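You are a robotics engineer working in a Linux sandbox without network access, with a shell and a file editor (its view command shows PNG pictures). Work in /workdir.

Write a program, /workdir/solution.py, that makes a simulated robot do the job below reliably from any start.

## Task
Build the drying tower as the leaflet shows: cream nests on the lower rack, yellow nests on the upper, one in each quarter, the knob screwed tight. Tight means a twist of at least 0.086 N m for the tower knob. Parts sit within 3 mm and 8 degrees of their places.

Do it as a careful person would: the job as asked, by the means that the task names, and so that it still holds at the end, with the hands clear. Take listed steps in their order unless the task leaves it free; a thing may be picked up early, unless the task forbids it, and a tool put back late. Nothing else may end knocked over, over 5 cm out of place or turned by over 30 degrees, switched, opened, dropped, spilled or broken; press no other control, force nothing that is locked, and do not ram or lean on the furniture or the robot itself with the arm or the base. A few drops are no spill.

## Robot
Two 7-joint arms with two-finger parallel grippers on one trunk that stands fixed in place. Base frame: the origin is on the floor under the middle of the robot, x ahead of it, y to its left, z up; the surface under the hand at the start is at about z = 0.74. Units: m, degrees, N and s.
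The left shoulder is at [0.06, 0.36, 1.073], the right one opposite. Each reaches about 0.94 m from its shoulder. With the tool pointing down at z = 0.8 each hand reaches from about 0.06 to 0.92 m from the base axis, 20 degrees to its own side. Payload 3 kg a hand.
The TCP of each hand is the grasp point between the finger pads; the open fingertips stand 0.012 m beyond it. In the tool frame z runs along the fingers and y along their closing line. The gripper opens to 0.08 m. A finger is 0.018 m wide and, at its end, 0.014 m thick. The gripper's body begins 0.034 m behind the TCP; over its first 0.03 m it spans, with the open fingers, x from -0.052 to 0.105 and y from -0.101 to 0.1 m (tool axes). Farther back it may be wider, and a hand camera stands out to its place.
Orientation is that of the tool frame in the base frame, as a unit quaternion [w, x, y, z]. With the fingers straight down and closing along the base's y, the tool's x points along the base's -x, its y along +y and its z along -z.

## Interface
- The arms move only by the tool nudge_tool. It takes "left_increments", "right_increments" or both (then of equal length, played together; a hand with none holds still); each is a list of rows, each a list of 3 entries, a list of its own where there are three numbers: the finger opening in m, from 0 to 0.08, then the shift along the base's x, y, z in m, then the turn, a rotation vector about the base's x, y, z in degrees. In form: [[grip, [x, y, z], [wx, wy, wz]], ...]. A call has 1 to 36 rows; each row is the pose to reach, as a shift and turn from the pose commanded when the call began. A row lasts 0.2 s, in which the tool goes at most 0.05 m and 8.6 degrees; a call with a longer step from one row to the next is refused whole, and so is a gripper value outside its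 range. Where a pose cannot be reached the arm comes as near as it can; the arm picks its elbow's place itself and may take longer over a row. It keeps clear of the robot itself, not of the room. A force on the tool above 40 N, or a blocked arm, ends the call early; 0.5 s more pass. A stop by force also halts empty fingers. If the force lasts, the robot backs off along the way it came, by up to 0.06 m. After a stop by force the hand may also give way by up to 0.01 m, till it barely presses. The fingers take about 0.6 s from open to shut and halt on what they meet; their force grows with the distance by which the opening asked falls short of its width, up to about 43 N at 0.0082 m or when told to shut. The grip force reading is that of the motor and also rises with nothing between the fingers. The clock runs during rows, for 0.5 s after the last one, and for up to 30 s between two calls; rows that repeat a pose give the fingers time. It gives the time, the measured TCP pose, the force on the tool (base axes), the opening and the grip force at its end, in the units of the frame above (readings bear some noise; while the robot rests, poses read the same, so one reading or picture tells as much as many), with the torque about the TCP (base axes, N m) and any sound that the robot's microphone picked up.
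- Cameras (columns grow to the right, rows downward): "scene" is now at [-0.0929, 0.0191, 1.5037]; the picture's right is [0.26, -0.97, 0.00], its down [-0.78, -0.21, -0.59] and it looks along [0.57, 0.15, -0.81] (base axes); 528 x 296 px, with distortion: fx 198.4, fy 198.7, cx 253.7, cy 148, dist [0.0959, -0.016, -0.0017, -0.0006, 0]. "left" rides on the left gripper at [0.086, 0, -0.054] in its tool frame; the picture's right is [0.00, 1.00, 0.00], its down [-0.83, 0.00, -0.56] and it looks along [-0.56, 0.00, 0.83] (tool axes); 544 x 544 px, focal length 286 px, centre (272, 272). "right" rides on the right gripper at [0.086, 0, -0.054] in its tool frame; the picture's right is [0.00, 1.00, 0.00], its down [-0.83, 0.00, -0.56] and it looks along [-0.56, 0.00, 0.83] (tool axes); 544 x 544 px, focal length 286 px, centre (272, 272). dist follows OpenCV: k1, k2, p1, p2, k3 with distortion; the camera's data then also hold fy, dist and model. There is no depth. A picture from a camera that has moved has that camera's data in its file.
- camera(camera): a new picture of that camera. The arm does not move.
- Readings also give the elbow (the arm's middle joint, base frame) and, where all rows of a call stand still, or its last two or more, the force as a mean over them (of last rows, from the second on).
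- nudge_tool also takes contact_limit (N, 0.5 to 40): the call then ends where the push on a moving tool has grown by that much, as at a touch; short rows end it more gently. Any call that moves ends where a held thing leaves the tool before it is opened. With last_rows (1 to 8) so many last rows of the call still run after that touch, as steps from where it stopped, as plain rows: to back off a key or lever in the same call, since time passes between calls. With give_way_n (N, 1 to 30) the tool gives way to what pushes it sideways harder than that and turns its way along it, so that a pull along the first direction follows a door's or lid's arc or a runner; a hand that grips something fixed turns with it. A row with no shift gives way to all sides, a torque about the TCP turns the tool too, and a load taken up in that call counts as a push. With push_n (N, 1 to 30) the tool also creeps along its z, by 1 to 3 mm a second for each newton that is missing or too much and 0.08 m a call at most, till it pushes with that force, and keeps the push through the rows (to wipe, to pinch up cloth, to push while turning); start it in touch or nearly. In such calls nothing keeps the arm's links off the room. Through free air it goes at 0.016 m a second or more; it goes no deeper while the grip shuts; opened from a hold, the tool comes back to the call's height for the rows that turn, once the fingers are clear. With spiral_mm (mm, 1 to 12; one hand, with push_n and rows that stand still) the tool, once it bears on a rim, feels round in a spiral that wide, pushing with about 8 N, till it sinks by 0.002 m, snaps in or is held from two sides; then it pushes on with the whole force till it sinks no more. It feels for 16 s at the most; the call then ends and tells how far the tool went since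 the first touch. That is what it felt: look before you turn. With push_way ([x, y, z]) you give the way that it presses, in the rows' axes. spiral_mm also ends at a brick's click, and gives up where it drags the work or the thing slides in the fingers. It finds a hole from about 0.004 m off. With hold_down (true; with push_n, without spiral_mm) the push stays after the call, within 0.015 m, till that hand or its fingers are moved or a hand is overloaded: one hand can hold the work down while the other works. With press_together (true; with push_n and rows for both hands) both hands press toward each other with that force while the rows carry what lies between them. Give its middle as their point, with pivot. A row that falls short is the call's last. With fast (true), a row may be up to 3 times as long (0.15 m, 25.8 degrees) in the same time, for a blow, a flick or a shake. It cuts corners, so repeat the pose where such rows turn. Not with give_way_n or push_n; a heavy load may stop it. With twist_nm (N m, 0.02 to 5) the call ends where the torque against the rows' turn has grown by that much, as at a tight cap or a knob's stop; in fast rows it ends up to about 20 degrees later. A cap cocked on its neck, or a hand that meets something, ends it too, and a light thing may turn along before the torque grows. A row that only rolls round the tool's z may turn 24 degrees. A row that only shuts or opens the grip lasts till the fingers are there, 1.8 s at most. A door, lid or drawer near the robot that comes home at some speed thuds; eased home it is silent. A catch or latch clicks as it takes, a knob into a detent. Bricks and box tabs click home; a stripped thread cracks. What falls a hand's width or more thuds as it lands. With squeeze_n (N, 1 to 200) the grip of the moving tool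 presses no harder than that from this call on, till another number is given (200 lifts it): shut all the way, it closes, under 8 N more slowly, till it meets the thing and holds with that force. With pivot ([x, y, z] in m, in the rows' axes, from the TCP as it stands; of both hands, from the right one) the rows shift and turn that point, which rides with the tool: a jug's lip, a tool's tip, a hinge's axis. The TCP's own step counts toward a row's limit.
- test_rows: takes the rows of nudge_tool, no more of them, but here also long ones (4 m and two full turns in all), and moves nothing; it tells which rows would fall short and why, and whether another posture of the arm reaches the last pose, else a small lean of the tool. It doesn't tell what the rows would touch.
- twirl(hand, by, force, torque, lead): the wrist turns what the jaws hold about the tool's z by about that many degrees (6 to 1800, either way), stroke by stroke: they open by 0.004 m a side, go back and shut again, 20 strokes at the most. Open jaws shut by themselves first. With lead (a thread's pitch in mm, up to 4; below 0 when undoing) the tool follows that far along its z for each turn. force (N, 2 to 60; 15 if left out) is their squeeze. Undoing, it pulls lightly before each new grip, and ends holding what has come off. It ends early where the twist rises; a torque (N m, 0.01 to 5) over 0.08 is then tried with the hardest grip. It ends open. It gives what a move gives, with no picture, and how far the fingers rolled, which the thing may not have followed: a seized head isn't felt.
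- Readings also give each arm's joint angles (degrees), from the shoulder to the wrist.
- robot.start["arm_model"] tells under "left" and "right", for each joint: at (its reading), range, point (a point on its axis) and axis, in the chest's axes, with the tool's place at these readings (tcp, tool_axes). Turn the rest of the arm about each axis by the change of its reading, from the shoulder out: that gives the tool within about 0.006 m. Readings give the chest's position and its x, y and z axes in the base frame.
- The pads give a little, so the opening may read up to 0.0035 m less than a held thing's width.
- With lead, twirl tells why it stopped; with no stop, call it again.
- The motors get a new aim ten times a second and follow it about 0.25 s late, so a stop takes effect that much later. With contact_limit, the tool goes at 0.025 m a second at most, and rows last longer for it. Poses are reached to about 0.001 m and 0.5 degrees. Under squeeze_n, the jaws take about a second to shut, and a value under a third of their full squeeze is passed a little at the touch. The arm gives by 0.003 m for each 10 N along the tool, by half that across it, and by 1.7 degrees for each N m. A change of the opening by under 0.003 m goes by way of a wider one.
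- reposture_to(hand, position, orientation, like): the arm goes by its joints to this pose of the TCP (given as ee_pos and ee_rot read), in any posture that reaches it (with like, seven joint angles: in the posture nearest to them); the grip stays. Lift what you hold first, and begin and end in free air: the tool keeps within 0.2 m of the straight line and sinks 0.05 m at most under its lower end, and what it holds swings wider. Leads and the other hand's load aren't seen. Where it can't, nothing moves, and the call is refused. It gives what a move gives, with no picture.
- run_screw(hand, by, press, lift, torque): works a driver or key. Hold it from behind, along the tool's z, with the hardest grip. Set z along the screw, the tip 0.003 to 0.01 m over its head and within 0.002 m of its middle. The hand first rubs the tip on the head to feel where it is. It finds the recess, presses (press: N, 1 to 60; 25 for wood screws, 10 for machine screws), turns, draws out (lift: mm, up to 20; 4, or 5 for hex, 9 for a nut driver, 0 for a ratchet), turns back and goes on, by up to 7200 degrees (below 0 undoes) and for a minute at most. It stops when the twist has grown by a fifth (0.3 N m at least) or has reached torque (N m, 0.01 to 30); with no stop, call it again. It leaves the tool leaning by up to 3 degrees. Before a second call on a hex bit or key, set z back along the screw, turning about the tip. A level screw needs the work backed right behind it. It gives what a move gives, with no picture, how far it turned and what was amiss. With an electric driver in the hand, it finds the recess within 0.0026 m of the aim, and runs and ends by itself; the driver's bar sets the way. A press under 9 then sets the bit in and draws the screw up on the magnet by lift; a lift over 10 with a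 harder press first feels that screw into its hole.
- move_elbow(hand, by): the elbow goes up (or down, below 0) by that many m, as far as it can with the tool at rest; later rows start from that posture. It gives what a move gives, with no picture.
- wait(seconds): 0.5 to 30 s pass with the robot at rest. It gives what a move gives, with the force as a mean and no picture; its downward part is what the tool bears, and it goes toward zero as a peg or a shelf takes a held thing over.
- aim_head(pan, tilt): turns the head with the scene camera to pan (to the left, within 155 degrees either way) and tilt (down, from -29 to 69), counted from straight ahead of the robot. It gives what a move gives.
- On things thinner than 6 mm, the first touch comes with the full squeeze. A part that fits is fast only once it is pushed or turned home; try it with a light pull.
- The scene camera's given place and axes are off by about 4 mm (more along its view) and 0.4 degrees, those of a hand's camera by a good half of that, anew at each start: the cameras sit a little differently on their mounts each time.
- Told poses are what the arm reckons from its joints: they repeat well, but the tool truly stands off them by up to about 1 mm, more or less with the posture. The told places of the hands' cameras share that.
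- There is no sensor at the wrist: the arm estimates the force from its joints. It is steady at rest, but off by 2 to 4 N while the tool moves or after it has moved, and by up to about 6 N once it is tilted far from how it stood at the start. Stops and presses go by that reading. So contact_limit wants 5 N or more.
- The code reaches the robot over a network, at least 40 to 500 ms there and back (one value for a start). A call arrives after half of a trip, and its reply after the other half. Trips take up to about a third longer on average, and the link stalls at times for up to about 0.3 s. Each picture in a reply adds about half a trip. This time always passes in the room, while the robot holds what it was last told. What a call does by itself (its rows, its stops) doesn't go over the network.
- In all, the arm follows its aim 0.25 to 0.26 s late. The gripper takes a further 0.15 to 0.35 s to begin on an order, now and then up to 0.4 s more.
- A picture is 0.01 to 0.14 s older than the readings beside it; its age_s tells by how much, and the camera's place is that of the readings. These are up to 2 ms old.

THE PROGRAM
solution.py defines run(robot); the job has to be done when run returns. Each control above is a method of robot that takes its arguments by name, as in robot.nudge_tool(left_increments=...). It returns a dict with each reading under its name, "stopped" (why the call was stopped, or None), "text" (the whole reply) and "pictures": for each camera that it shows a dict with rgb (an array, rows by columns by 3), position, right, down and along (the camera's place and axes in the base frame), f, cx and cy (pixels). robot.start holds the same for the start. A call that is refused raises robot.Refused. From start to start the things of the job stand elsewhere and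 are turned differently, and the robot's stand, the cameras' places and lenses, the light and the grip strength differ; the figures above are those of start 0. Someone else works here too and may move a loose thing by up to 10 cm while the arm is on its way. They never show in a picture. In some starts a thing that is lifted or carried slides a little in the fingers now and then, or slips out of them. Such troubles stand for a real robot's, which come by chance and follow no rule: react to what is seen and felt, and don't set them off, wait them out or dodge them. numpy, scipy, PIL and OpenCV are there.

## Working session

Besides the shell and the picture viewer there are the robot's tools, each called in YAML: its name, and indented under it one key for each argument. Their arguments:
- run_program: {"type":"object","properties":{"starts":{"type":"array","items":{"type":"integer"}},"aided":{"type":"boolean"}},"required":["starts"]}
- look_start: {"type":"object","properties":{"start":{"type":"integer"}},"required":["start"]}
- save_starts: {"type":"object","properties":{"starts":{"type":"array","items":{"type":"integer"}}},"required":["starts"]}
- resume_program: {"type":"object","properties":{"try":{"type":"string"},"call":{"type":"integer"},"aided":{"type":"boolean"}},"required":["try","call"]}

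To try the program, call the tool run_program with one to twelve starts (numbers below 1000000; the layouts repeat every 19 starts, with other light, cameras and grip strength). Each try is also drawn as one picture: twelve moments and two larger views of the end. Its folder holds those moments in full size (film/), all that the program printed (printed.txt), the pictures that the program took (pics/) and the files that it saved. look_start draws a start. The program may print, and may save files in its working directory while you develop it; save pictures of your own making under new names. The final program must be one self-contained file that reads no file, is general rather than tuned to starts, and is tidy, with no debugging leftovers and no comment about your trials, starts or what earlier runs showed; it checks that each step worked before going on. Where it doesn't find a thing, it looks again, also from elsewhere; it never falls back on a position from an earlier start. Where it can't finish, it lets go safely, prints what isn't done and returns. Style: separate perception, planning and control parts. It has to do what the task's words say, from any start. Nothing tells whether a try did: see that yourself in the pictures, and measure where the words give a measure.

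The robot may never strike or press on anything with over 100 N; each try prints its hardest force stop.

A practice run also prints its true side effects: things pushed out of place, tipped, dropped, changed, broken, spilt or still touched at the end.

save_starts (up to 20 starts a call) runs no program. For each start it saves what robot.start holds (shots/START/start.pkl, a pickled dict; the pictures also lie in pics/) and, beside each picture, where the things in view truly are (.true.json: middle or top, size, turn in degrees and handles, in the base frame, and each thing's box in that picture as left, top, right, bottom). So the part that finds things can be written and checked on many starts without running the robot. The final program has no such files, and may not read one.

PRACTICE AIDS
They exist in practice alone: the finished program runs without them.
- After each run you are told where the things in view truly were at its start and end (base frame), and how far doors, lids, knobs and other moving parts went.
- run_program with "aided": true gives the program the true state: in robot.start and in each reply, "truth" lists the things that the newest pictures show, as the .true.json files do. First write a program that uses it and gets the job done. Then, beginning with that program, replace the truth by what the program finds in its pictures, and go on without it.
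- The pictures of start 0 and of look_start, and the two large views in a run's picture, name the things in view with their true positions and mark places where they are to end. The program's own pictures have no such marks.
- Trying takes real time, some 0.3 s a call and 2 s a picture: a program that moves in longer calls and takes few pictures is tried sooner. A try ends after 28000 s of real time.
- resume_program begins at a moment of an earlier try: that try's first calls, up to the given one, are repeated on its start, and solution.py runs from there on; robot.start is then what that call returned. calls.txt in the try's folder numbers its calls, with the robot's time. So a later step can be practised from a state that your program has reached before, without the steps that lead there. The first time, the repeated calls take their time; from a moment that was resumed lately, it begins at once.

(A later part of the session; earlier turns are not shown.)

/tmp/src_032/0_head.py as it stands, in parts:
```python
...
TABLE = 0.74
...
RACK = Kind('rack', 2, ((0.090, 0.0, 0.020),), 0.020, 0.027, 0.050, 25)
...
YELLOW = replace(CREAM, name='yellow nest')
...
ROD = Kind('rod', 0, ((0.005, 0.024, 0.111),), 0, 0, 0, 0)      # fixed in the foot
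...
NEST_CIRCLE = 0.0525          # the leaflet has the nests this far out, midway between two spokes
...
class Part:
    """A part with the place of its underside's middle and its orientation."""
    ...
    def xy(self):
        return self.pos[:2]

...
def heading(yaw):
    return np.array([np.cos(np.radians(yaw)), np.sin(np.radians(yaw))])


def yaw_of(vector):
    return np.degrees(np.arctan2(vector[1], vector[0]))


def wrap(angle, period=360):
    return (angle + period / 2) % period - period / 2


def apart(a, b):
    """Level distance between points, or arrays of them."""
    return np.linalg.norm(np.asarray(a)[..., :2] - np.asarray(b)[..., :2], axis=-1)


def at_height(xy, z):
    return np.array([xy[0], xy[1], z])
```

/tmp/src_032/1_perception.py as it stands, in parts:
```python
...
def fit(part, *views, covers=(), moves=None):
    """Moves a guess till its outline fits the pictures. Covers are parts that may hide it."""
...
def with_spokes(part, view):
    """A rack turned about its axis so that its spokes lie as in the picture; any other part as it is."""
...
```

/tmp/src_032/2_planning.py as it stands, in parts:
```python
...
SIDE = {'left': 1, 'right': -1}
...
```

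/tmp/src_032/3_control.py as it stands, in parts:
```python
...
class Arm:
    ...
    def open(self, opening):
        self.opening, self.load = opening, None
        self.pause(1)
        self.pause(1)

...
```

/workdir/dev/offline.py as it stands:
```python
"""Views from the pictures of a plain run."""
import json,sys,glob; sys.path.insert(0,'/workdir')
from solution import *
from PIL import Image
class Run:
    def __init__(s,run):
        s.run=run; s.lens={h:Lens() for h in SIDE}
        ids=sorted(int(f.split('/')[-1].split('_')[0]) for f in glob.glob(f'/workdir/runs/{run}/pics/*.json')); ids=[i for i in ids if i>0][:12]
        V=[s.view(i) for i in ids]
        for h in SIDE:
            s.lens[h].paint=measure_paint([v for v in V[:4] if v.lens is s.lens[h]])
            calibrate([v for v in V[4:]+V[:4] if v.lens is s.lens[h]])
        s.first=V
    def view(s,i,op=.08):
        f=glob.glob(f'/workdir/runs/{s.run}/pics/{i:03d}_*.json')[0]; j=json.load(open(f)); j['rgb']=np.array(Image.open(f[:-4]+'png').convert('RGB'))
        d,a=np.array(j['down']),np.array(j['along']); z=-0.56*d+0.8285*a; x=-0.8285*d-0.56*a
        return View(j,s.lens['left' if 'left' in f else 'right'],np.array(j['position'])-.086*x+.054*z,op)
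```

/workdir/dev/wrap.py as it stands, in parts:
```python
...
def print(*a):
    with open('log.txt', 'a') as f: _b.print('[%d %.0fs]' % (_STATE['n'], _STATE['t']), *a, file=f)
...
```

run_program:
  starts: [200,201,202,203,204,205,206,207,208,209,210,214]

```text
start 200: the program ran to its end; ended at 1004 s after 431 calls; force stops 0; side effects: none; picture: runs/032_start200/film.png
truly, at the start (base frame, m): tower foot middle [0.628, 0.185, 0.796], turned -12.0 degrees; pink mesh rack middle [0.518, 0.468, 0.75], turned -94.0 degrees; cream steamed nest middle [0.488, -0.001, 0.748], turned -26.0 degrees; cream steamed nest middle [0.764, 0.02, 0.748], turned 64.0 degrees; cream steamed nest middle [0.687, -0.078, 0.748], turned -68.0 degrees; cream steamed nest middle [0.768, 0.163, 0.748], turned -135.0 degrees; pink mesh rack middle [0.771, 0.464, 0.75], turned -81.0 degrees; yellow steamed nest middle [0.576, 0.023, 0.748], turned 158.0 degrees; yellow steamed nest middle [0.524, -0.12, 0.748], turned -53.0 degrees; yellow steamed nest middle [0.673, 0.016, 0.748], turned -102.0 degrees; yellow steamed nest middle [0.751, -0.155, 0.748], turned 176.0 degrees; bamboo spacer middle [0.457, 0.263, 0.757], turned -104.0 degrees; tower knob middle [0.475, 0.15, 0.757], turned 3.0 degrees; slotted ribbon die middle [0.54, 0.63, 0.747], turned -60.0 degrees; ribbed sleeve middle [0.65, 0.63, 0.759], turned -90.0 degrees
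truly, at the end (base frame, m): pink mesh rack middle [0.587, 0.13, 0.774], turned -96.0 degrees; cream steamed nest middle [0.553, 0.171, 0.776], turned -79.0 degrees; cream steamed nest middle [0.546, 0.096, 0.776], turned -136.0 degrees; pink mesh rack middle [0.587, 0.129, 0.828], turned -96.0 degrees; yellow steamed nest middle [0.546, 0.096, 0.83], turned 147.0 degrees; yellow steamed nest middle [0.628, 0.163, 0.83], turned -54.0 degrees; yellow steamed nest middle [0.621, 0.088, 0.83], turned -122.0 degrees; yellow steamed nest middle [0.553, 0.169, 0.83], turned 175.0 degrees; tower knob middle [0.587, 0.13, 0.855], turned -46.0 degrees; slotted ribbon die middle [0.54, 0.63, 0.747], turned -60.0 degrees; lid middle [0.738, -0.55, 0.888], turned -90.0 degrees; brass noodle die middle [0.5, 0.71, 0.747], turned -90.0 degrees; sample tin middle [0.738, -0.55, 0.84], turned -90.0 degrees; ribbed sleeve middle [0.65, 0.63, 0.759], turned -90.0 degrees
Moving a yellow nest aside.
Moving the foot to where both hands can work on it.
A cream nest lies 1.4 mm from its place.
A cream nest lies 0.8 mm from its place.
A cream nest lies 1.1 mm from its place.
A cream nest lies 0.4 mm from its place.
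Moving a yellow nest aside.
Moving a knob aside.
Trouble: the rack is not where it was.
A cream nest lies 0.3 mm from its place.
A cream nest lies 1.0 mm from its place.
A cream nest lies 1.4 mm from its place.
A cream nest lies 0.7 mm from its place.
A yellow nest lies 2.5 mm from its place.
A yellow nest lies 0.6 mm from its place.
A yellow nest lies 0.8 mm from its place.
A yellow nest lies 0.9 mm from its place.
A yellow nest lies 1.2 mm from its place.
The tower is built and its knob is tight.

start 201: the program ran to its end; ended at 1081 s after 470 calls; force stops 0; side effects: none; picture: runs/032_start201/film.png
truly, at the start (base frame, m): tower foot middle [0.55, 0.063, 0.796], turned -76.0 degrees; pink mesh rack middle [0.369, 0.381, 0.75], turned 4.0 degrees; cream steamed nest middle [0.621, -0.064, 0.748], turned 1.0 degrees; cream steamed nest middle [0.361, -0.152, 0.748], turned 142.0 degrees; cream steamed nest middle [0.472, -0.287, 0.748], turned 29.0 degrees; cream steamed nest middle [0.651, -0.261, 0.748], turned -113.0 degrees; pink mesh rack middle [0.584, 0.37, 0.75], turned 3.0 degrees; yellow steamed nest middle [0.327, 0.147, 0.748], turned -51.0 degrees; yellow steamed nest middle [0.415, 0.056, 0.748], turned -80.0 degrees; yellow steamed nest middle [0.368, -0.256, 0.748], turned -16.0 degrees; yellow steamed nest middle [0.447, -0.106, 0.748], turned 76.0 degrees; bamboo spacer middle [0.427, 0.166, 0.757], turned 65.0 degrees; tower knob middle [0.398, -0.033, 0.757], turned -132.0 degrees; leaflet middle [0.828, 0.033, 0.873], turned -91.0 degrees; ribbed sleeve middle [0.5, 0.53, 0.759], turned -90.0 degrees
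truly, at the end (base frame, m): tower foot middle [0.553, 0.06, 0.796], turned -81.0 degrees; pink mesh rack middle [0.553, 0.06, 0.828], turned 85.0 degrees; cream steamed nest middle [0.513, 0.024, 0.776], turned 82.0 degrees; cream steamed nest middle [0.518, 0.1, 0.776], turned -70.0 degrees; pink mesh rack middle [0.553, 0.059, 0.774], turned -4.0 degrees; yellow steamed nest middle [0.594, 0.094, 0.83], turned -62.0 degrees; yellow steamed nest middle [0.588, 0.02, 0.83], turned -10.0 degrees; yellow steamed nest middle [0.519, 0.101, 0.83], turned -16.0 degrees; yellow steamed nest middle [0.513, 0.026, 0.83], turned -144.0 degrees; tower knob middle [0.553, 0.06, 0.855], turned -151.0 degrees; slotted ribbon die middle [0.39, 0.53, 0.747], turned -60.0 degrees; ribbed sleeve middle [0.5, 0.53, 0.759], turned -90.0 degrees; lid middle [0.588, -0.65, 0.888], turned -90.0 degrees; brass noodle die middle [0.35, 0.61, 0.747], turned -90.0 degrees; sample tin middle [0.588, -0.65, 0.84], turned -90.0 degrees; pipe barrel middle [0.57, 0.62, 0.792], turned -90.0 degrees
A cream nest lies 1.5 mm from its place.
Trouble: the cream nest slipped out of the fingers.
A cream nest lies 1.3 mm from its place.
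A cream nest lies 0.8 mm from its place.
Trouble: the cream nest is not where it was.
A cream nest lies 1.6 mm from its place.
A cream nest lies 0.7 mm from its place.
A cream nest lies 0.5 mm from its place.
A cream nest lies 1.0 mm from its place.
Moving a yellow nest aside.
Bringing a rack nearer.
A yellow nest lies 2.5 mm from its place.
A yellow nest lies 2.5 mm from its place.
A yellow nest lies 2.0 mm from its place.
A yellow nest lies 1.1 mm from its place.
A yellow nest lies 0.7 mm from its place.
A yellow nest lies 1.1 mm from its place.
A yellow nest lies 3.5 mm from its place.
A yellow nest lies 0.2 mm from its place.
The tower is built and its knob is tight.

start 202: the program ran to its end; ended at 808 s after 345 calls; force stops 0; side effects: none; picture: runs/032_start202/film.png
truly, at the start (base frame, m): tower foot middle [0.569, 0.068, 0.796], turned 92.0 degrees; pink mesh rack middle [0.519, 0.291, 0.75], turned 39.0 degrees; cream steamed nest middle [0.45, -0.166, 0.748], turned 17.0 degrees; cream steamed nest middle [0.743, -0.208, 0.748], turned 6.0 degrees; cream steamed nest middle [0.591, -0.233, 0.748], turned 3.0 degrees; cream steamed nest middle [0.682, -0.289, 0.748], turned -77.0 degrees; pink mesh rack middle [0.771, 0.327, 0.75], turned 87.0 degrees; yellow steamed nest middle [0.789, 0.008, 0.748], turned 162.0 degrees; yellow steamed nest middle [0.513, -0.278, 0.748], turned -110.0 degrees; yellow steamed nest middle [0.666, -0.19, 0.748], turned -101.0 degrees; yellow steamed nest middle [0.844, -0.265, 0.748], turned -41.0 degrees; bamboo spacer middle [0.548, -0.091, 0.757], turned 51.0 degrees; tower knob middle [0.698, -0.117, 0.757], turned 150.0 degrees; slotted ribbon die middle [0.54, 0.53, 0.747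], turned -60.0 degrees; ribbed sleeve middle [0.65, 0.53, 0.759], turned -90.0 degrees
truly, at the end (base frame, m): tower foot middle [0.567, 0.064, 0.796], turned 82.0 degrees; pink mesh rack middle [0.568, 0.064, 0.774], turned -10.0 degrees; cream steamed nest middle [0.539, 0.108, 0.776], turned 0.0 degrees; cream steamed nest middle [0.524, 0.034, 0.776], turned 39.0 degrees; pink mesh rack middle [0.568, 0.064, 0.828], turned 80.0 degrees; yellow steamed nest middle [0.525, 0.034, 0.83], turned 137.0 degrees; yellow steamed nest middle [0.539, 0.107, 0.83], turned -115.0 degrees; yellow steamed nest middle [0.611, 0.094, 0.83], turned -106.0 degrees; yellow steamed nest middle [0.598, 0.022, 0.83], turned -17.0 degrees; tower knob middle [0.567, 0.064, 0.855], turned 125.0 degrees; slotted ribbon die middle [0.54, 0.53, 0.747], turned -60.0 degrees; brass noodle die middle [0.5, 0.61, 0.747], turned -90.0 degrees; ribbed sleeve middle [0.65, 0.53, 0.759], turned -90.0 degrees; lock ring middle [0.5, 0.7, 0.748], turned -90.0 degrees
A cream nest lies 1.1 mm from its place.
A cream nest lies 0.5 mm from its place.
A cream nest lies 1.7 mm from its place.
A cream nest lies 1.6 mm from its place.
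A cream nest lies 1.5 mm from its place.
A yellow nest lies 0.6 mm from its place.
A yellow nest lies 1.0 mm from its place.
Bringing a yellow nest nearer.
A yellow nest lies 1.2 mm from its place.
Bringing a yellow nest nearer.
A yellow nest lies 0.5 mm from its place.
The tower is built and its knob is tight.

start 203: the program ran to its end; ended at 764 s after 315 calls; force stops 0; side effects: none; picture: runs/032_start203/film.png
truly, at the start (base frame, m): tower foot middle [0.51, 0.04, 0.796], turned 175.0 degrees; pink mesh rack middle [0.417, 0.278, 0.75], turned -88.0 degrees; cream steamed nest middle [0.444, -0.267, 0.748], turned -135.0 degrees; cream steamed nest middle [0.735, -0.258, 0.748], turned -8.0 degrees; cream steamed nest middle [0.38, -0.05, 0.748], turned -15.0 degrees; cream steamed nest middle [0.671, -0.101, 0.748], turned 69.0 degrees; pink mesh rack middle [0.635, 0.246, 0.75], turned -72.0 degrees; yellow steamed nest middle [0.648, -0.185, 0.748], turned 98.0 degrees; yellow steamed nest middle [0.522, -0.142, 0.748], turned -31.0 degrees; yellow steamed nest middle [0.564, -0.267, 0.748], turned -88.0 degrees; yellow steamed nest middle [0.679, 0.024, 0.748], turned -113.0 degrees; bamboo spacer middle [0.404, -0.123, 0.757], turned 63.0 degrees; tower knob middle [0.351, 0.092, 0.757], turned 73.0 degrees; leaflet middle [0.882, 0.019, 0.873], turned -90.0 degrees
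truly, at the end (base frame, m): pink mesh rack middle [0.506, 0.041, 0.774], turned -97.0 degrees; cream steamed nest middle [0.464, 0.009, 0.776], turned 133.0 degrees; pink mesh rack middle [0.506, 0.041, 0.828], turned -94.0 degrees; yellow steamed nest middle [0.471, 0.081, 0.83], turned 140.0 degrees; yellow steamed nest middle [0.545, 0.076, 0.83], turned -60.0 degrees; yellow steamed nest middle [0.54, 0.002, 0.83], turned -97.0 degrees; yellow steamed nest middle [0.467, 0.006, 0.83], turned -32.0 degrees; tower knob middle [0.506, 0.041, 0.855], turned 52.0 degrees; slotted ribbon die middle [0.44, 0.53, 0.747], turned -60.0 degrees; brass noodle die middle [0.4, 0.61, 0.747], turned -90.0 degrees; ribbed sleeve middle [0.55, 0.53, 0.759], turned -90.0 degrees; lid middle [0.638, -0.65, 0.888], turned -90.0 degrees; sample tin middle [0.638, -0.65, 0.84], turned -90.0 degrees; lock ring middle [0.4, 0.7, 0.748], turned -90.0 degrees; pipe barrel middle [0.62, 0.62, 0.792], turned -90.0 degrees
A cream nest lies 1.0 mm from its place.
A cream nest lies 0.5 mm from its place.
A cream nest lies 1.2 mm from its place.
A cream nest lies 1.1 mm from its place.
A yellow nest lies 0.9 mm from its place.
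A yellow nest lies 0.8 mm from its place.
A yellow nest lies 0.7 mm from its place.
A yellow nest lies 1.9 mm from its place.
A yellow nest lies 0.7 mm from its place.
The tower is built and its knob is tight.

start 204: the program ran to its end; ended at 1073 s after 467 calls; force stops 0; side effects: none; picture: runs/032_start204/film.png
truly, at the start (base frame, m): tower foot middle [0.592, 0.154, 0.796], turned -85.0 degrees; pink mesh rack middle [0.477, 0.462, 0.75], turned -85.0 degrees; cream steamed nest middle [0.438, -0.099, 0.748], turned -74.0 degrees; cream steamed nest middle [0.577, -0.102, 0.748], turned -154.0 degrees; cream steamed nest middle [0.646, -0.199, 0.748], turned 3.0 degrees; cream steamed nest middle [0.751, -0.018, 0.748], turned -87.0 degrees; pink mesh rack middle [0.692, 0.405, 0.75], turned -86.0 degrees; yellow steamed nest middle [0.471, -0.009, 0.748], turned 107.0 degrees; yellow steamed nest middle [0.462, 0.129, 0.748], turned 81.0 degrees; yellow steamed nest middle [0.742, 0.087, 0.748], turned -173.0 degrees; yellow steamed nest middle [0.779, -0.168, 0.748], turned -93.0 degrees; bamboo spacer middle [0.726, 0.246, 0.757], turned 152.0 degrees; tower knob middle [0.454, 0.227, 0.757], turned 23.0 degrees; ribbed sleeve middle [0.6, 0.63, 0.759], turned -90.0 degrees; slotted ribbon die middle [0.49, 0.63, 0.747], turned -60.0 degrees
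truly, at the end (base frame, m): tower foot middle [0.614, 0.048, 0.796], turned -102.0 degrees; pink mesh rack middle [0.613, 0.048, 0.828], turned -106.0 degrees; cream steamed nest middle [0.64, 0.002, 0.776], turned -69.0 degrees; cream steamed nest middle [0.568, 0.023, 0.776], turned 37.0 degrees; pink mesh rack middle [0.614, 0.048, 0.774], turned -106.0 degrees; yellow steamed nest middle [0.567, 0.023, 0.83], turned -65.0 degrees; yellow steamed nest middle [0.639, 0.001, 0.83], turned 59.0 degrees; yellow steamed nest middle [0.659, 0.073, 0.83], turned -4.0 degrees; yellow steamed nest middle [0.588, 0.094, 0.83], turned -155.0 degrees; tower knob middle [0.614, 0.048, 0.855], turned -7.0 degrees; lid middle [0.688, -0.55, 0.888], turned -90.0 degrees; slotted ribbon die middle [0.49, 0.63, 0.747], turned -60.0 degrees; sample tin middle [0.688, -0.55, 0.84], turned -90.0 degrees; brass noodle die middle [0.45, 0.71, 0.747], turned -90.0 degrees; ribbed sleeve middle [0.6, 0.63, 0.759], turned -90.0 degrees
Moving a yellow nest aside.
Moving the foot to where both hands can work on it.
Trouble: the tower is not where it was.
Moving a cream nest aside.
A cream nest lies 1.3 mm from its place.
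A cream nest lies 1.7 mm from its place.
A cream nest lies 0.3 mm from its place.
A cream nest lies 1.4 mm from its place.
Trouble: the cream nest slipped out of the fingers.
A cream nest lies 1.4 mm from its place.
A cream nest lies 0.1 mm from its place.
A cream nest lies 1.3 mm from its place.
A cream nest lies 0.4 mm from its place.
Moving a yellow nest aside.
A yellow nest lies 1.9 mm from its place.
A yellow nest lies 0.4 mm from its place.
A yellow nest lies 1.5 mm from its place.
A yellow nest lies 1.0 mm from its place.
A yellow nest lies 1.3 mm from its place.
The tower is built and its knob is tight.

start 205: the program ran to its end; ended at 963 s after 402 calls; force stops 0; side effects: none; picture: runs/032_start205/film.png
truly, at the start (base frame, m): tower foot middle [0.726, 0.095, 0.796], turned 170.0 degrees; pink mesh rack middle [0.524, 0.42, 0.75], turned -94.0 degrees; cream steamed nest middle [0.727, -0.04, 0.748], turned -96.0 degrees; cream steamed nest middle [0.676, -0.166, 0.748], turned 97.0 degrees; cream steamed nest middle [0.658, -0.254, 0.748], turned -60.0 degrees; cream steamed nest middle [0.592, 0.195, 0.748], turned 134.0 degrees; pink mesh rack middle [0.753, 0.356, 0.75], turned -88.0 degrees; yellow steamed nest middle [0.611, -0.047, 0.748], turned -110.0 degrees; yellow steamed nest middle [0.588, -0.136, 0.748], turned 38.0 degrees; yellow steamed nest middle [0.75, -0.137, 0.748], turned -7.0 degrees; yellow steamed nest middle [0.868, -0.157, 0.748], turned -68.0 degrees; bamboo spacer middle [0.585, 0.046, 0.757], turned 173.0 degrees; tower knob middle [0.513, -0.152, 0.757], turned -126.0 degrees; leaflet middle [0.971, 0.113, 0.873], turned -92.0 degrees; ribbed sleeve middle [0.65, 0.58, 0.759],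 turned -90.0 degrees; slotted ribbon die middle [0.54, 0.58, 0.747], turned -60.0 degrees
truly, at the end (base frame, m): tower foot middle [0.631, 0.079, 0.796], turned 172.0 degrees; pink mesh rack middle [0.631, 0.078, 0.828], turned -88.0 degrees; cream steamed nest middle [0.592, 0.115, 0.776], turned -99.0 degrees; cream steamed nest middle [0.594, 0.041, 0.776], turned 114.0 degrees; cream steamed nest middle [0.67, 0.043, 0.776], turned 150.0 degrees; pink mesh rack middle [0.631, 0.079, 0.774], turned -88.0 degrees; yellow steamed nest middle [0.668, 0.117, 0.83], turned -124.0 degrees; yellow steamed nest middle [0.595, 0.04, 0.83], turned 44.0 degrees; yellow steamed nest middle [0.593, 0.115, 0.83], turned -1.0 degrees; yellow steamed nest middle [0.67, 0.042, 0.83], turned -171.0 degrees; tower knob middle [0.631, 0.079, 0.855], turned -140.0 degrees; slotted ribbon die middle [0.54, 0.58, 0.747], turned -60.0 degrees; brass noodle die middle [0.5, 0.66, 0.747], turned -90.0 degrees; ribbed sleeve middle [0.65, 0.58, 0.759], turned -90.0 degrees; lid middle [0.738, -0.6, 0.888], turned -90.0 degrees
Moving a spacer aside.
Moving the foot to where both hands can work on it.
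Moving a cream nest aside.
A cream nest lies 0.7 mm from its place.
A cream nest lies 1.1 mm from its place.
A cream nest lies 1.0 mm from its place.
A cream nest lies 1.9 mm from its place.
A cream nest lies 0.8 mm from its place.
Moving a yellow nest aside.
A yellow nest lies 1.2 mm from its place.
A yellow nest lies 0.5 mm from its place.
A yellow nest lies 0.5 mm from its place.
Bringing a yellow nest nearer.
A yellow nest lies 0.9 mm from its place.
The tower is built and its knob is tight.

start 206: the program ran to its end; ended at 964 s after 392 calls; force stops 0; side effects: none; picture: runs/032_start206/film.png
truly, at the start (base frame, m): tower foot middle [0.618, -0.036, 0.796], turned -97.0 degrees; pink mesh rack middle [0.523, 0.24, 0.75], turned 96.0 degrees; cream steamed nest middle [0.57, -0.317, 0.748], turned 180.0 degrees; cream steamed nest middle [0.728, -0.204, 0.748], turned -25.0 degrees; cream steamed nest middle [0.841, -0.284, 0.748], turned -116.0 degrees; cream steamed nest middle [0.475, -0.17, 0.748], turned -30.0 degrees; pink mesh rack middle [0.742, 0.277, 0.75], turned -1.0 degrees; yellow steamed nest middle [0.739, -0.309, 0.748], turned -142.0 degrees; yellow steamed nest middle [0.586, -0.222, 0.748], turned -73.0 degrees; yellow steamed nest middle [0.661, -0.354, 0.748], turned 1.0 degrees; yellow steamed nest middle [0.745, -0.037, 0.748], turned 74.0 degrees; bamboo spacer middle [0.469, 0.01, 0.757], turned 126.0 degrees; tower knob middle [0.462, -0.058, 0.757], turned 162.0 degrees; ribbed sleeve middle [0.65, 0.48, 0.759], turned -90.0 degrees; slotted ribbon die middle [0.54, 0.48, 0.747], turned -60.0 degrees; pipe barrel middle [0.72, 0.57, 0.792], turned -90.0 degrees
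truly, at the end (base frame, m): tower foot middle [0.62, -0.036, 0.796], turned -102.0 degrees; pink mesh rack middle [0.62, -0.035, 0.774], turned 85.0 degrees; cream steamed nest middle [0.655, -0.076, 0.776], turned -170.0 degrees; cream steamed nest middle [0.588, 0.005, 0.776], turned -25.0 degrees; cream steamed nest middle [0.58, -0.069, 0.776], turned 25.0 degrees; pink mesh rack middle [0.621, -0.036, 0.828], turned -5.0 degrees; yellow steamed nest middle [0.58, -0.068, 0.83], turned -112.0 degrees; yellow steamed nest middle [0.66, -0.002, 0.83], turned -93.0 degrees; yellow steamed nest middle [0.587, 0.006, 0.83], turned -159.0 degrees; yellow steamed nest middle [0.655, -0.077, 0.83], turned -17.0 degrees; tower knob middle [0.62, -0.036, 0.855], turned 144.0 degrees; slotted ribbon die middle [0.54, 0.48, 0.747], turned -60.0 degrees; brass noodle die middle [0.5, 0.56, 0.747], turned -90.0 degrees; lock ring middle [0.5, 0.65, 0.748], turned -90.0 degrees; ribbed sleeve middle [0.65, 0.48, 0.759], turned -90.0 degrees
A cream nest lies 1.2 mm from its place.
A cream nest lies 1.8 mm from its place.
A cream nest lies 0.8 mm from its place.
A cream nest lies 0.7 mm from its place.
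Bringing a cream nest nearer.
A cream nest lies 2.3 mm from its place.
A cream nest lies 0.5 mm from its place.
Moving a yellow nest aside.
A yellow nest lies 1.2 mm from its place.
A yellow nest lies 1.8 mm from its place.
A yellow nest lies 1.5 mm from its place.
A yellow nest lies 1.0 mm from its place.
A yellow nest lies 1.6 mm from its place.
The tower is built and its knob is tight.

start 207: the program ran to its end; ended at 917 s after 383 calls; force stops 0; side effects: none; picture: runs/032_start207/film.png
truly, at the start (base frame, m): tower foot middle [0.727, 0.018, 0.796], turned 31.0 degrees; pink mesh rack middle [0.517, 0.352, 0.75], turned -85.0 degrees; cream steamed nest middle [0.472, 0.049, 0.748], turned 79.0 degrees; cream steamed nest middle [0.492, -0.097, 0.748], turned -127.0 degrees; cream steamed nest middle [0.638, -0.155, 0.748], turned -104.0 degrees; cream steamed nest middle [0.777, -0.132, 0.748], turned -1.0 degrees; pink mesh rack middle [0.727, 0.28, 0.75], turned -86.0 degrees; yellow steamed nest middle [0.577, 0.076, 0.748], turned -179.0 degrees; yellow steamed nest middle [0.712, -0.206, 0.748], turned -178.0 degrees; yellow steamed nest middle [0.466, -0.208, 0.748], turned 56.0 degrees; yellow steamed nest middle [0.803, -0.288, 0.748], turned 31.0 degrees; bamboo spacer middle [0.588, 0.017, 0.757], turned 152.0 degrees; tower knob middle [0.59, 0.177, 0.757], turned 131.0 degrees; slotted ribbon die middle [0.54, 0.53, 0.747], turned -60.0 degrees; ribbed sleeve middle [0.65, 0.53, 0.759], turned -90.0 degrees
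truly, at the end (base frame, m): tower foot middle [0.677, 0.0, 0.796], turned -7.0 degrees; pink mesh rack middle [0.677, 0.0, 0.828], turned -127.0 degrees; cream steamed nest middle [0.626, -0.007, 0.776], turned 39.0 degrees; cream steamed nest middle [0.684, -0.052, 0.776], turned 94.0 degrees; pink mesh rack middle [0.677, 0.001, 0.774], turned -128.0 degrees; yellow steamed nest middle [0.685, -0.052, 0.83], turned 139.0 degrees; yellow steamed nest middle [0.671, 0.052, 0.83], turned 137.0 degrees; yellow steamed nest middle [0.729, 0.008, 0.83], turned 15.0 degrees; yellow steamed nest middle [0.625, -0.006, 0.83], turned -82.0 degrees; tower knob middle [0.677, 0.0, 0.855], turned 76.0 degrees; slotted ribbon die middle [0.54, 0.53, 0.747], turned -60.0 degrees; brass noodle die middle [0.5, 0.61, 0.747], turned -90.0 degrees; ribbed sleeve middle [0.65, 0.53, 0.759], turned -90.0 degrees; lock ring middle [0.5, 0.7, 0.748], turned -90.0 degrees
Moving a spacer aside.
Moving the foot to where both hands can work on it.
A cream nest lies 1.1 mm from its place.
A cream nest lies 2.1 mm from its place.
A cream nest lies 1.2 mm from its place.
A cream nest lies 0.5 mm from its place.
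A cream nest lies 0.4 mm from its place.
Moving a yellow nest aside.
A yellow nest lies 2.1 mm from its place.
A yellow nest lies 1.0 mm from its place.
A yellow nest lies 0.0 mm from its place.
A yellow nest lies 0.7 mm from its place.
A yellow nest lies 1.0 mm from its place.
The tower is built and its knob is tight.

start 208: the program ran to its end; ended at 856 s after 334 calls; force stops 0; side effects: none; picture: runs/032_start208/film.png
truly, at the start (base frame, m): tower foot middle [0.544, 0.091, 0.796], turned -64.0 degrees; pink mesh rack middle [0.415, 0.404, 0.75], turned -89.0 degrees; cream steamed nest middle [0.369, 0.073, 0.748], turned 104.0 degrees; cream steamed nest middle [0.356, -0.194, 0.748], turned -144.0 degrees; cream steamed nest middle [0.389, -0.108, 0.748], turned 32.0 degrees; cream steamed nest middle [0.642, -0.096, 0.748], turned -107.0 degrees; pink mesh rack middle [0.653, 0.312, 0.75], turned 85.0 degrees; yellow steamed nest middle [0.695, 0.011, 0.748], turned -166.0 degrees; yellow steamed nest middle [0.489, -0.158, 0.748], turned 132.0 degrees; yellow steamed nest middle [0.524, -0.253, 0.748], turned -46.0 degrees; yellow steamed nest middle [0.661, -0.207, 0.748], turned 49.0 degrees; bamboo spacer middle [0.375, -0.024, 0.757], turned -114.0 degrees; tower knob middle [0.487, 0.276, 0.757], turned -97.0 degrees; slotted ribbon die middle [0.44, 0.58, 0.747], turned -60.0 degrees; ribbed sleeve middle [0.55, 0.58, 0.759], turned -90.0 degrees
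truly, at the end (base frame, m): pink mesh rack middle [0.538, 0.09, 0.828], turned -103.0 degrees; cream steamed nest middle [0.495, 0.062, 0.776], turned -162.0 degrees; pink mesh rack middle [0.539, 0.09, 0.774], turned 77.0 degrees; yellow steamed nest middle [0.584, 0.118, 0.83], turned 46.0 degrees; yellow steamed nest middle [0.567, 0.045, 0.83], turned 124.0 degrees; yellow steamed nest middle [0.494, 0.062, 0.83], turned -114.0 degrees; yellow steamed nest middle [0.51, 0.135, 0.83], turned 21.0 degrees; tower knob middle [0.539, 0.09, 0.855], turned -123.0 degrees; slotted ribbon die middle [0.44, 0.58, 0.747], turned -60.0 degrees; lid middle [0.638, -0.6, 0.888], turned -90.0 degrees; ribbed sleeve middle [0.55, 0.58, 0.759], turned -90.0 degrees; brass noodle die middle [0.4, 0.66, 0.747], turned -90.0 degrees; sample tin middle [0.638, -0.6, 0.84], turned -90.0 degrees; pipe barrel middle [0.62, 0.67, 0.792], turned -90.0 degrees; lock ring middle [0.4, 0.75, 0.748], turned -90.0 degrees
Moving a yellow nest aside.
A cream nest lies 0.9 mm from its place.
A cream nest lies 0.3 mm from its place.
A cream nest lies 0.3 mm from its place.
A cream nest lies 2.0 mm from its place.
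A cream nest lies 0.9 mm from its place.
A yellow nest lies 1.0 mm from its place.
A yellow nest lies 0.4 mm from its place.
A yellow nest lies 1.1 mm from its place.
A yellow nest lies 1.3 mm from its place.
The tower is built and its knob is tight.

start 209: the program ran to its end; ended at 1170 s after 448 calls; force stops 0; side effects: none; picture: runs/032_start209/film.png
truly, at the start (base frame, m): tower foot middle [0.574, 0.09, 0.796], turned -101.0 degrees; pink mesh rack middle [0.408, 0.353, 0.75], turned -90.0 degrees; cream steamed nest middle [0.369, -0.069, 0.748], turned 12.0 degrees; cream steamed nest middle [0.559, -0.09, 0.748], turned 50.0 degrees; cream steamed nest middle [0.437, 0.047, 0.748], turned -3.0 degrees; cream steamed nest middle [0.722, 0.038, 0.748], turned -102.0 degrees; pink mesh rack middle [0.642, 0.33, 0.75], turned -68.0 degrees; yellow steamed nest middle [0.471, -0.063, 0.748], turned -176.0 degrees; yellow steamed nest middle [0.371, -0.237, 0.748], turned 54.0 degrees; yellow steamed nest middle [0.636, -0.181, 0.748], turned -101.0 degrees; yellow steamed nest middle [0.795, -0.126, 0.748], turned 15.0 degrees; bamboo spacer middle [0.485, 0.209, 0.757], turned 74.0 degrees; tower knob middle [0.335, 0.094, 0.757], turned -47.0 degrees; lid middle [0.858, -0.5, 1.067], turned -80.0 degrees; sunflower oil bottle middle [0.858, -0.5, 0.936], turned -80.0 degrees; ribbed sleeve middle [0.55, 0.58, 0.759], turned -90.0 degrees
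truly, at the end (base frame, m): pink mesh rack middle [0.571, 0.091, 0.828], turned -8.0 degrees; cream steamed nest middle [0.529, 0.059, 0.776], turned -135.0 degrees; pink mesh rack middle [0.571, 0.091, 0.774], turned -97.0 degrees; yellow steamed nest middle [0.613, 0.123, 0.83], turned -178.0 degrees; yellow steamed nest middle [0.54, 0.131, 0.83], turned -119.0 degrees; yellow steamed nest middle [0.604, 0.048, 0.83], turned -104.0 degrees; yellow steamed nest middle [0.529, 0.06, 0.83], turned 141.0 degrees; tower knob middle [0.572, 0.091, 0.855], turned -69.0 degrees; slotted ribbon die middle [0.44, 0.58, 0.747], turned -60.0 degrees; lid middle [0.638, -0.6, 0.888], turned -90.0 degrees; ribbed sleeve middle [0.55, 0.58, 0.759], turned -90.0 degrees; sample tin middle [0.638, -0.6, 0.84], turned -90.0 degrees; brass noodle die middle [0.4, 0.66, 0.747], turned -90.0 degrees; pipe barrel middle [0.62, 0.67, 0.792], turned -90.0 degrees; lock ring middle [0.4, 0.75, 0.748], turned -90.0 degrees
Moving a cream nest aside.
A cream nest lies 2.0 mm from its place.
A cream nest lies 1.1 mm from its place.
A cream nest lies 0.7 mm from its place.
A cream nest lies 0.4 mm from its place.
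A cream nest lies 0.7 mm from its place.
Trouble: something new lies by the rack.
A cream nest lies 1.1 mm from its place.
A cream nest lies 0.3 mm from its place.
A cream nest lies 0.8 mm from its place.
A cream nest lies 0.6 mm from its place.
A yellow nest lies 1.8 mm from its place.
A yellow nest lies 1.3 mm from its place.
A yellow nest lies 2.0 mm from its place.
A yellow nest lies 0.9 mm from its place.
A yellow nest lies 2.5 mm from its place.
A yellow nest lies 0.7 mm from its place.
A yellow nest lies 0.7 mm from its place.
The tower is built and its knob is tight.

start 210: the program ran to its end; ended at 824 s after 354 calls; force stops 0; side effects: none; picture: runs/032_start210/film.png
truly, at the start (base frame, m): tower foot middle [0.474, 0.124, 0.796], turned -100.0 degrees; pink mesh rack middle [0.335, 0.395, 0.75], turned 100.0 degrees; cream steamed nest middle [0.374, -0.079, 0.748], turned 109.0 degrees; cream steamed nest middle [0.672, 0.143, 0.748], turned 85.0 degrees; cream steamed nest middle [0.357, -0.19, 0.748], turned -151.0 degrees; cream steamed nest middle [0.472, -0.188, 0.748], turned 34.0 degrees; pink mesh rack middle [0.569, 0.389, 0.75], turned -86.0 degrees; yellow steamed nest middle [0.561, -0.082, 0.748], turned 17.0 degrees; yellow steamed nest middle [0.328, 0.164, 0.748], turned 155.0 degrees; yellow steamed nest middle [0.646, 0.013, 0.748], turned -51.0 degrees; yellow steamed nest middle [0.692, -0.133, 0.748], turned 122.0 degrees; bamboo spacer middle [0.328, 0.024, 0.757], turned -100.0 degrees; tower knob middle [0.535, -0.002, 0.757], turned -150.0 degrees; ribbed sleeve middle [0.5, 0.63, 0.759], turned -90.0 degrees; slotted ribbon die middle [0.39, 0.63, 0.747], turned -60.0 degrees; pipe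 barrel middle [0.57, 0.72, 0.792], turned -90.0 degrees
truly, at the end (base frame, m): tower foot middle [0.471, 0.122, 0.796], turned -102.0 degrees; pink mesh rack middle [0.47, 0.122, 0.828], turned 87.0 degrees; cream steamed nest middle [0.431, 0.087, 0.776], turned -178.0 degrees; pink mesh rack middle [0.471, 0.122, 0.774], turned -92.0 degrees; yellow steamed nest middle [0.434, 0.161, 0.83], turned 9.0 degrees; yellow steamed nest middle [0.431, 0.086, 0.83], turned 38.0 degrees; yellow steamed nest middle [0.505, 0.083, 0.83], turned -108.0 degrees; yellow steamed nest middle [0.508, 0.158, 0.83], turned 115.0 degrees; tower knob middle [0.471, 0.122, 0.855], turned 164.0 degrees; lid middle [0.588, -0.55, 0.888], turned -90.0 degrees; sample tin middle [0.588, -0.55, 0.84], turned -90.0 degrees; slotted ribbon die middle [0.39, 0.63, 0.747], turned -60.0 degrees; ribbed sleeve middle [0.5, 0.63, 0.759], turned -90.0 degrees; brass noodle die middle [0.35, 0.71, 0.747], turned -90.0 degrees; lid middle [0.808, -0.45, 1.067], turned -80.0 degrees; pipe barrel middle [0.57, 0.72, 0.792], turned -90.0 degrees
Moving a cream nest aside.
A cream nest lies 0.4 mm from its place.
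A cream nest lies 0.7 mm from its place.
A cream nest lies 1.2 mm from its place.
A cream nest lies 1.1 mm from its place.
Moving a knob aside.
Bringing a rack nearer.
A yellow nest lies 0.5 mm from its place.
A yellow nest lies 0.9 mm from its place.
A yellow nest lies 0.9 mm from its place.
A yellow nest lies 0.9 mm from its place.
The tower is built and its knob is tight.

start 214: the program ran to its end; ended at 1081 s after 433 calls; force stops 0; side effects: none; picture: runs/032_start214/film.png
truly, at the start (base frame, m): tower foot middle [0.789, 0.085, 0.796], turned 158.0 degrees; pink mesh rack middle [0.538, 0.293, 0.75], turned 111.0 degrees; cream steamed nest middle [0.516, -0.069, 0.748], turned -159.0 degrees; cream steamed nest middle [0.718, -0.074, 0.748], turned -64.0 degrees; cream steamed nest middle [0.511, -0.288, 0.748], turned -122.0 degrees; cream steamed nest middle [0.772, -0.264, 0.748], turned -19.0 degrees; pink mesh rack middle [0.792, 0.34, 0.75], turned -80.0 degrees; yellow steamed nest middle [0.594, -0.155, 0.748], turned -161.0 degrees; yellow steamed nest middle [0.82, -0.149, 0.748], turned -175.0 degrees; yellow steamed nest middle [0.677, -0.186, 0.748], turned -112.0 degrees; yellow steamed nest middle [0.652, 0.037, 0.748], turned 0.0 degrees; bamboo spacer middle [0.628, 0.1, 0.757], turned 155.0 degrees; tower knob middle [0.545, 0.072, 0.757], turned -90.0 degrees; slotted ribbon die middle [0.59, 0.53, 0.747], turned -60.0 degrees; ribbed sleeve middle [0.7, 0.53, 0.759], turned -90.0 degrees
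truly, at the end (base frame, m): tower foot middle [0.657, 0.043, 0.796], turned 148.0 degrees; pink mesh rack middle [0.658, 0.043, 0.774], turned 79.0 degrees; cream steamed nest middle [0.63, 0.087, 0.776], turned -104.0 degrees; cream steamed nest middle [0.614, 0.013, 0.776], turned 21.0 degrees; cream steamed nest middle [0.687, 0.0, 0.776], turned -4.0 degrees; pink mesh rack middle [0.657, 0.043, 0.828], turned -101.0 degrees; yellow steamed nest middle [0.614, 0.013, 0.83], turned -163.0 degrees; yellow steamed nest middle [0.703, 0.071, 0.83], turned -151.0 degrees; yellow steamed nest middle [0.63, 0.086, 0.83], turned -129.0 degrees; yellow steamed nest middle [0.688, -0.002, 0.83], turned -87.0 degrees; tower knob middle [0.657, 0.043, 0.855], turned -169.0 degrees; slotted ribbon die middle [0.59, 0.53, 0.747], turned -60.0 degrees; brass noodle die middle [0.55, 0.61, 0.747], turned -90.0 degrees; lock ring middle [0.55, 0.7, 0.748], turned -90.0 degrees; ribbed sleeve middle [0.7, 0.53, 0.759], turned -90.0 degrees
Moving a yellow nest aside.
Moving a spacer aside.
Moving the foot to where both hands can work on it.
A cream nest lies 1.6 mm from its place.
A cream nest lies 1.2 mm from its place.
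A cream nest lies 2.5 mm from its place.
A cream nest lies 0.8 mm from its place.
A cream nest lies 0.7 mm from its place.
Moving a knob aside.
A yellow nest lies 1.4 mm from its place.
Trouble: the yellow nest is not where it was.
A yellow nest lies 1.4 mm from its place.
A yellow nest lies 0.5 mm from its place.
A yellow nest lies 0.4 mm from its place.
Bringing a yellow nest nearer.
A yellow nest lies 1.5 mm from its place.
The tower is built and its knob is tight.
```

```bash
cd /workdir; cat > /tmp/chk2.py <<'EOF'
import numpy as np
# start: tower xy, (lower rack yaw, upper rack yaw), cream in view, yellow
D={200:((.587,.1297),(-96,-96),[(.553,.171),(.546,.096)],[(.546,.096),(.628,.163),(.621,.088),(.553,.169)]),
201:((.553,.0598),(-4,85),[(.513,.024),(.518,.1)],[(.594,.094),(.588,.02),(.519,.101),(.513,.026)]),
202:((.5675,.064),(-10,80),[(.539,.108),(.524,.034)],[(.525,.034),(.539,.107),(.611,.094),(.598,.022)]),
203:((.506,.041),(-97,-94),[(.464,.009)],[(.471,.081),(.545,.076),(.54,.002),(.467,.006)]),
204:((.6138,.048),(-106,-106),[(.64,.002),(.568,.023)],[(.567,.023),(.639,.001),(.659,.073),(.588,.094)]),
205:((.631,.0788),(-88,-88),[(.592,.115),(.594,.041),(.67,.043)],[(.668,.117),(.595,.04),(.593,.115),(.67,.042)]),
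206:((.6202,-.0358),(85,-5),[(.655,-.076),(.588,.005),(.58,-.069)],[(.58,-.068),(.66,-.002),(.587,.006),(.655,-.077)]),
207:((.677,.0002),(-128,-127),[(.626,-.007),(.684,-.052)],[(.685,-.052),(.671,.052),(.729,.008),(.625,-.006)]),
208:((.5387,.09),(77,-103),[(.495,.062)],[(.584,.118),(.567,.045),(.494,.062),(.51,.135)]),
209:((.5713,.091),(-97,-8),[(.529,.059)],[(.613,.123),(.54,.131),(.604,.048),(.529,.06)]),
210:((.4708,.122),(-92,87),[(.431,.087)],[(.434,.161),(.431,.086),(.505,.083),(.508,.158)]),
214:((.6572,.043),(79,-101),[(.63,.087),(.614,.013),(.687,0)],[(.614,.013),(.703,.071),(.63,.086),(.688,-.002)])}
for s,(c,ys,*Ns) in D.items():
    out=[]
    for y,N in zip(ys,Ns):
        a=np.radians(y+45+90*np.arange(4)); P=np.array(c)+.0525*np.c_[np.cos(a),np.sin(a)]
        out.append([round(1000*float(np.linalg.norm(P-n,axis=1).min()),1) for n in N])
    print(s,out,'rack offset',(ys[0]-ys[1]+45)%90-45)
EOF
python3 /tmp/chk2.py
```

```text
200 [[1.1, 0.7], [0.7, 0.3, 1.3, 1.8]] rack offset 0
201 [[1.4, 0.8], [0.9, 1.3, 1.0, 0.2]] rack offset 1
202 [[1.9, 0.5], [0.5, 1.6, 0.5, 1.1]] rack offset 0
203 [[0.7], [0.7, 0.8, 0.8, 0.8]] rack offset -3
204 [[0.8, 0.5], [1.0, 1.1, 0.8, 0.4]] rack offset 0
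205 [[0.7, 1.3, 0.6], [1.2, 0.4, 0.6, 1.2]] rack offset 0
206 [[1.1, 1.7, 0.5], [1.5, 0.4, 1.7, 1.4]] rack offset 0
207 [[1.4, 0.6], [0.7, 1.3, 0.5, 1.1]] rack offset -1
208 [[0.8], [0.8, 0.7, 0.3, 1.0]] rack offset 0
209 [[1.0], [0.5, 2.0, 1.5, 0.7]] rack offset 1
210 [[1.6], [1.7, 1.2, 0.9, 2.0]] rack offset 1
214 [[2.2, 0.7, 0.7], [0.7, 2.6, 2.2, 2.1]] rack offset 0
```

View /workdir/runs/032_start203/film.png

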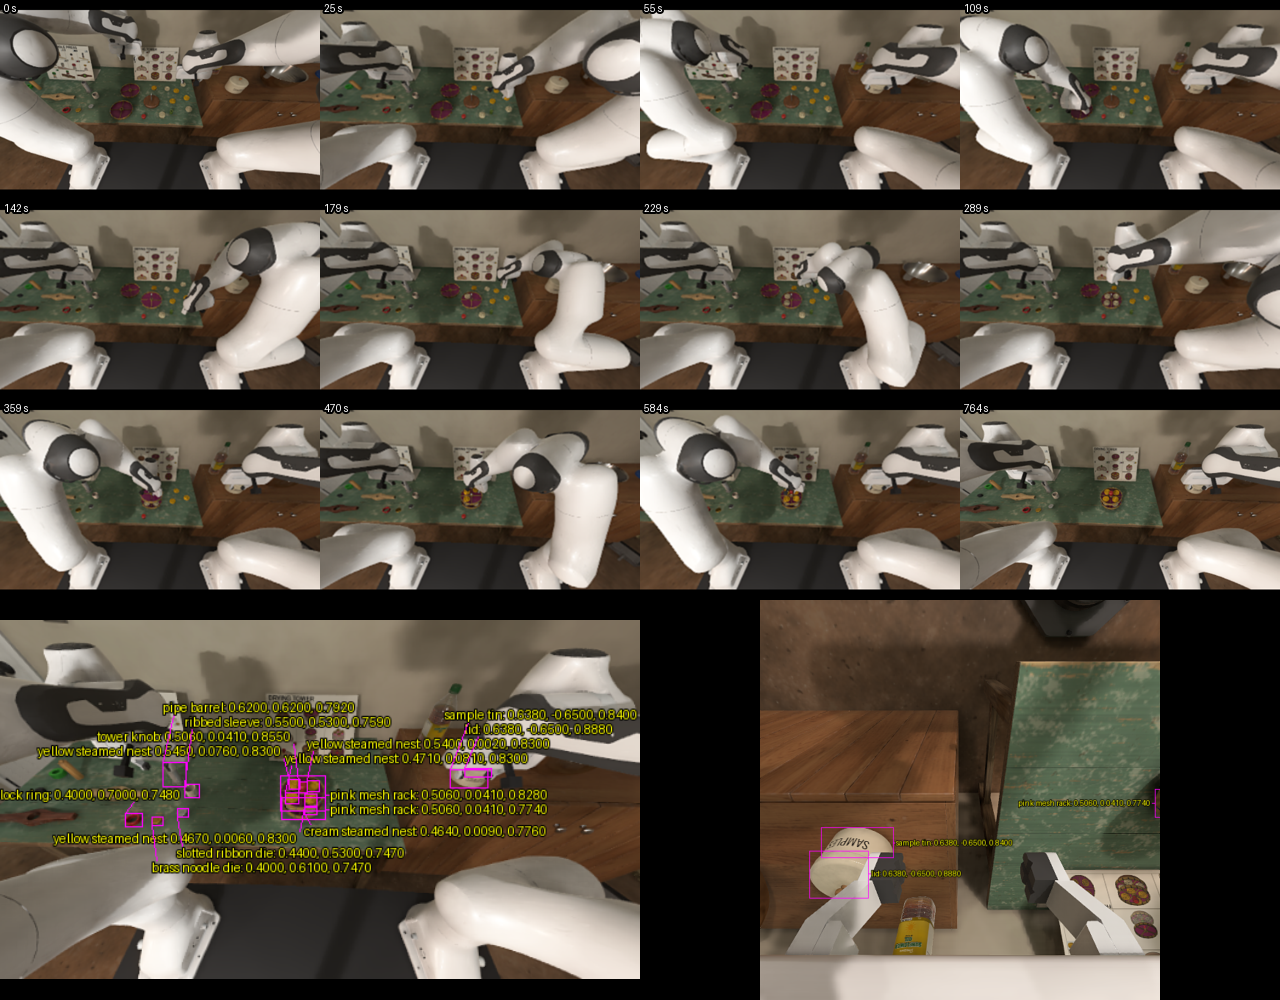

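```bash
cd /workdir; export OMP_NUM_THREADS=1 OPENBLAS_NUM_THREADS=1; cat > /tmp/t214.py <<'EOF'
exec(open('/workdir/dev/offline.py').read())
run=sys.argv[1]; c=np.array(eval(sys.argv[2]))
R=Run(run)
for h in SIDE: print(h,(R.lens[h].mount*1000).round(1))
ids=sorted(int(f.split('/')[-1].split('_')[0]) for f in glob.glob(f'/workdir/runs/{run}/pics/*.json'))
for i in ids[-int(sys.argv[3]):]:
    v=R.view(i,.06)
    if apart(v.tcp,c)>.08 or v.tcp[2]>.95: continue
    rack=Part(RACK,at_height(c,.818)); rod=Part(ROD,at_height(c,TABLE))
    s=fit(with_spokes(rack,v),v,covers=[rod]); rack=s.part; rod=Part(ROD,at_height(rack.xy,TABLE))
    out=[]
    for k in range(4):
        a=wrap(rack.yaw,90)+45+90*k
        n=Part(YELLOW,at_height(rack.xy+NEST_CIRCLE*heading(a),.8225)); t=fit(n,v,covers=[rod])
        out.append('%5.1f,%5.1f (%.2f %.1f)'%(*(1000*(t.part.xy-n.xy)),t.match,t.seen) if t.match>.5 else ' '*22)
    print(i,'L' if v.lens is R.lens['left'] else 'R',v.tcp.round(3),'%4.0f'%yaw_of(v.tcp-v.origin),rack.xy.round(4),'%.1f %.2f'%(wrap(rack.yaw,90),s.match),' | '.join(out))
EOF
python3 /tmp/t214.py 032_start214 "(.657,.043)" 55
```

```text
left [ 0.5  1.5  1.1  0.6  1.  -3.4]
right [-0.  -2.6  3.8 -0.3 -2.1  2.1]
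225 L [0.621 0.003 0.839] -175 [0.6608 0.0604] 39.3 0.35                        |                        |                        |                       
230 L [0.622 0.003 0.839]  -96 [0.6912 0.038 ] -19.0 0.21                        |                        |  23.9,-47.9 (0.69 0.1) |                       
244 R [0.698 0.079 0.83 ]   45 [0.6535 0.0399] 44.6 0.06                        |                        |                        |                       
252 R [0.697 0.079 0.84 ]   85 [0.6373 0.0383] -36.4 0.26                        |                        |                        |                       
254 R [0.698 0.078 0.84 ]    4 [0.6566 0.0196] 35.0 0.35                        |                        |                        |                       
264 R [0.66  0.042 0.905]   70 [0.6568 0.0451] 8.8 0.20                        |                        |                        |                       
272 R [0.66  0.043 0.892]   70 [0.6564 0.0448] -5.3 0.34                        |                        |                        |                       
294 L [0.66  0.041 0.882]  -46 [0.6636 0.0378] 40.6 0.10                        |                        |                        |                       
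305 L [0.66  0.04  0.892]  -46 [0.6571 0.0423] 44.7 0.26                        |                        |                        |                       
310 L [0.66  0.04  0.839]  -45 [0.6607 0.0412] -0.5 0.94                        |                        |                        |                       
314 L [0.66  0.04  0.892]  -46 [0.66   0.0406] -0.6 0.99                        |                        |                        |                       
328 R [0.623 0.078 0.884]  134 [0.6599 0.0414] -0.2 0.96                        |                        |                        |                       
338 R [0.623 0.081 0.893]   94 [0.6602 0.0416] -0.3 0.98                        |  -0.4,  1.1 (0.83 1.0) |   0.0, 75.3 (0.83 1.0) |                       
340 R [0.623 0.08  0.894]  174 [0.6601 0.041 ] -0.5 0.96 -73.8,  2.4 (0.75 1.0) |   0.4,  1.8 (0.74 1.0) |                        |                       
361 R [0.622 0.082 0.894]   94 [0.6605 0.0411] -0.4 0.97                        |  -0.5,  1.2 (0.87 1.0) |  -0.0, 75.4 (0.87 1.0) |                       
366 R [0.621 0.082 0.893]  174 [0.66   0.0408] -0.4 0.99 -73.7,  2.3 (0.85 1.0) |   0.5,  1.7 (0.85 1.0) |                        |                       
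380 L [0.697 0.003 0.885]  -46 [0.6603 0.0402] -0.4 0.98                        |  -0.0,  1.5 (1.00 0.3) |                        |                       
389 L [0.697 0.002 0.893]  -86 [0.6601 0.0402] -0.4 0.97  -0.4,-73.5 (0.97 1.0) |   0.4,  1.6 (0.99 0.8) |                        |   0.0,  0.7 (0.97 1.0)
393 L [0.698 0.003 0.894]   -6 [0.6604 0.0408] -0.4 0.97                        |   0.1,  0.9 (1.00 0.9) |  73.7, -0.4 (0.93 1.0) |  -0.5,  0.2 (0.93 1.0)
408 R [0.622 0.005 0.885] -136 [0.6599 0.0409] -0.4 0.95                        |   0.2,  1.8 (0.77 1.0) |                        |   0.7,  0.2 (0.93 1.0)
415 R [0.622 0.005 0.893] -175 [0.66   0.0411] -0.3 0.89                        |   0.3,  2.1 (0.75 1.0) |  -0.4,  0.1 (0.77 1.0) |   0.1,  0.0 (1.00 1.0)
442 R [0.696 0.08  0.885]   45 [0.6602 0.041 ] -0.8 0.92                        |  -0.7,  1.3 (0.79 1.0) |  -1.2, -0.1 (1.00 0.3) |   0.4, -0.1 (0.97 1.0)
452 R [0.698 0.079 0.893]   84 [0.6602 0.0409] -0.6 0.85   0.8,  1.2 (0.98 1.0) |  -0.2,  1.9 (0.75 1.0) |  -0.6, -0.3 (0.98 0.8) |   0.2,  0.3 (1.00 1.0)
454 R [0.698 0.078 0.893]    4 [0.6607 0.041 ] -0.6 0.94   1.0,  0.8 (0.98 1.0) |  -0.3,  1.1 (0.99 1.0) |  -1.1,  0.4 (1.00 0.8) |   0.0, -0.1 (0.94 1.0)
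466 L [0.661 0.04  0.897]  -70 [0.6603 0.0404] -0.6 0.91   0.6,  0.9 (0.99 1.0) |  -0.1,  1.7 (0.99 1.0) |  -1.4,  1.2 (0.85 0.9) |                       
482 L [0.657 0.043 0.917]  -47 [0.6575 0.0432] -11.1 0.94   2.1, -1.3 (0.98 1.0) |   0.9, -0.0 (0.98 1.0) |  -0.7, -1.4 (0.86 1.0) |   3.8, -5.9 (0.60 1.0)
```

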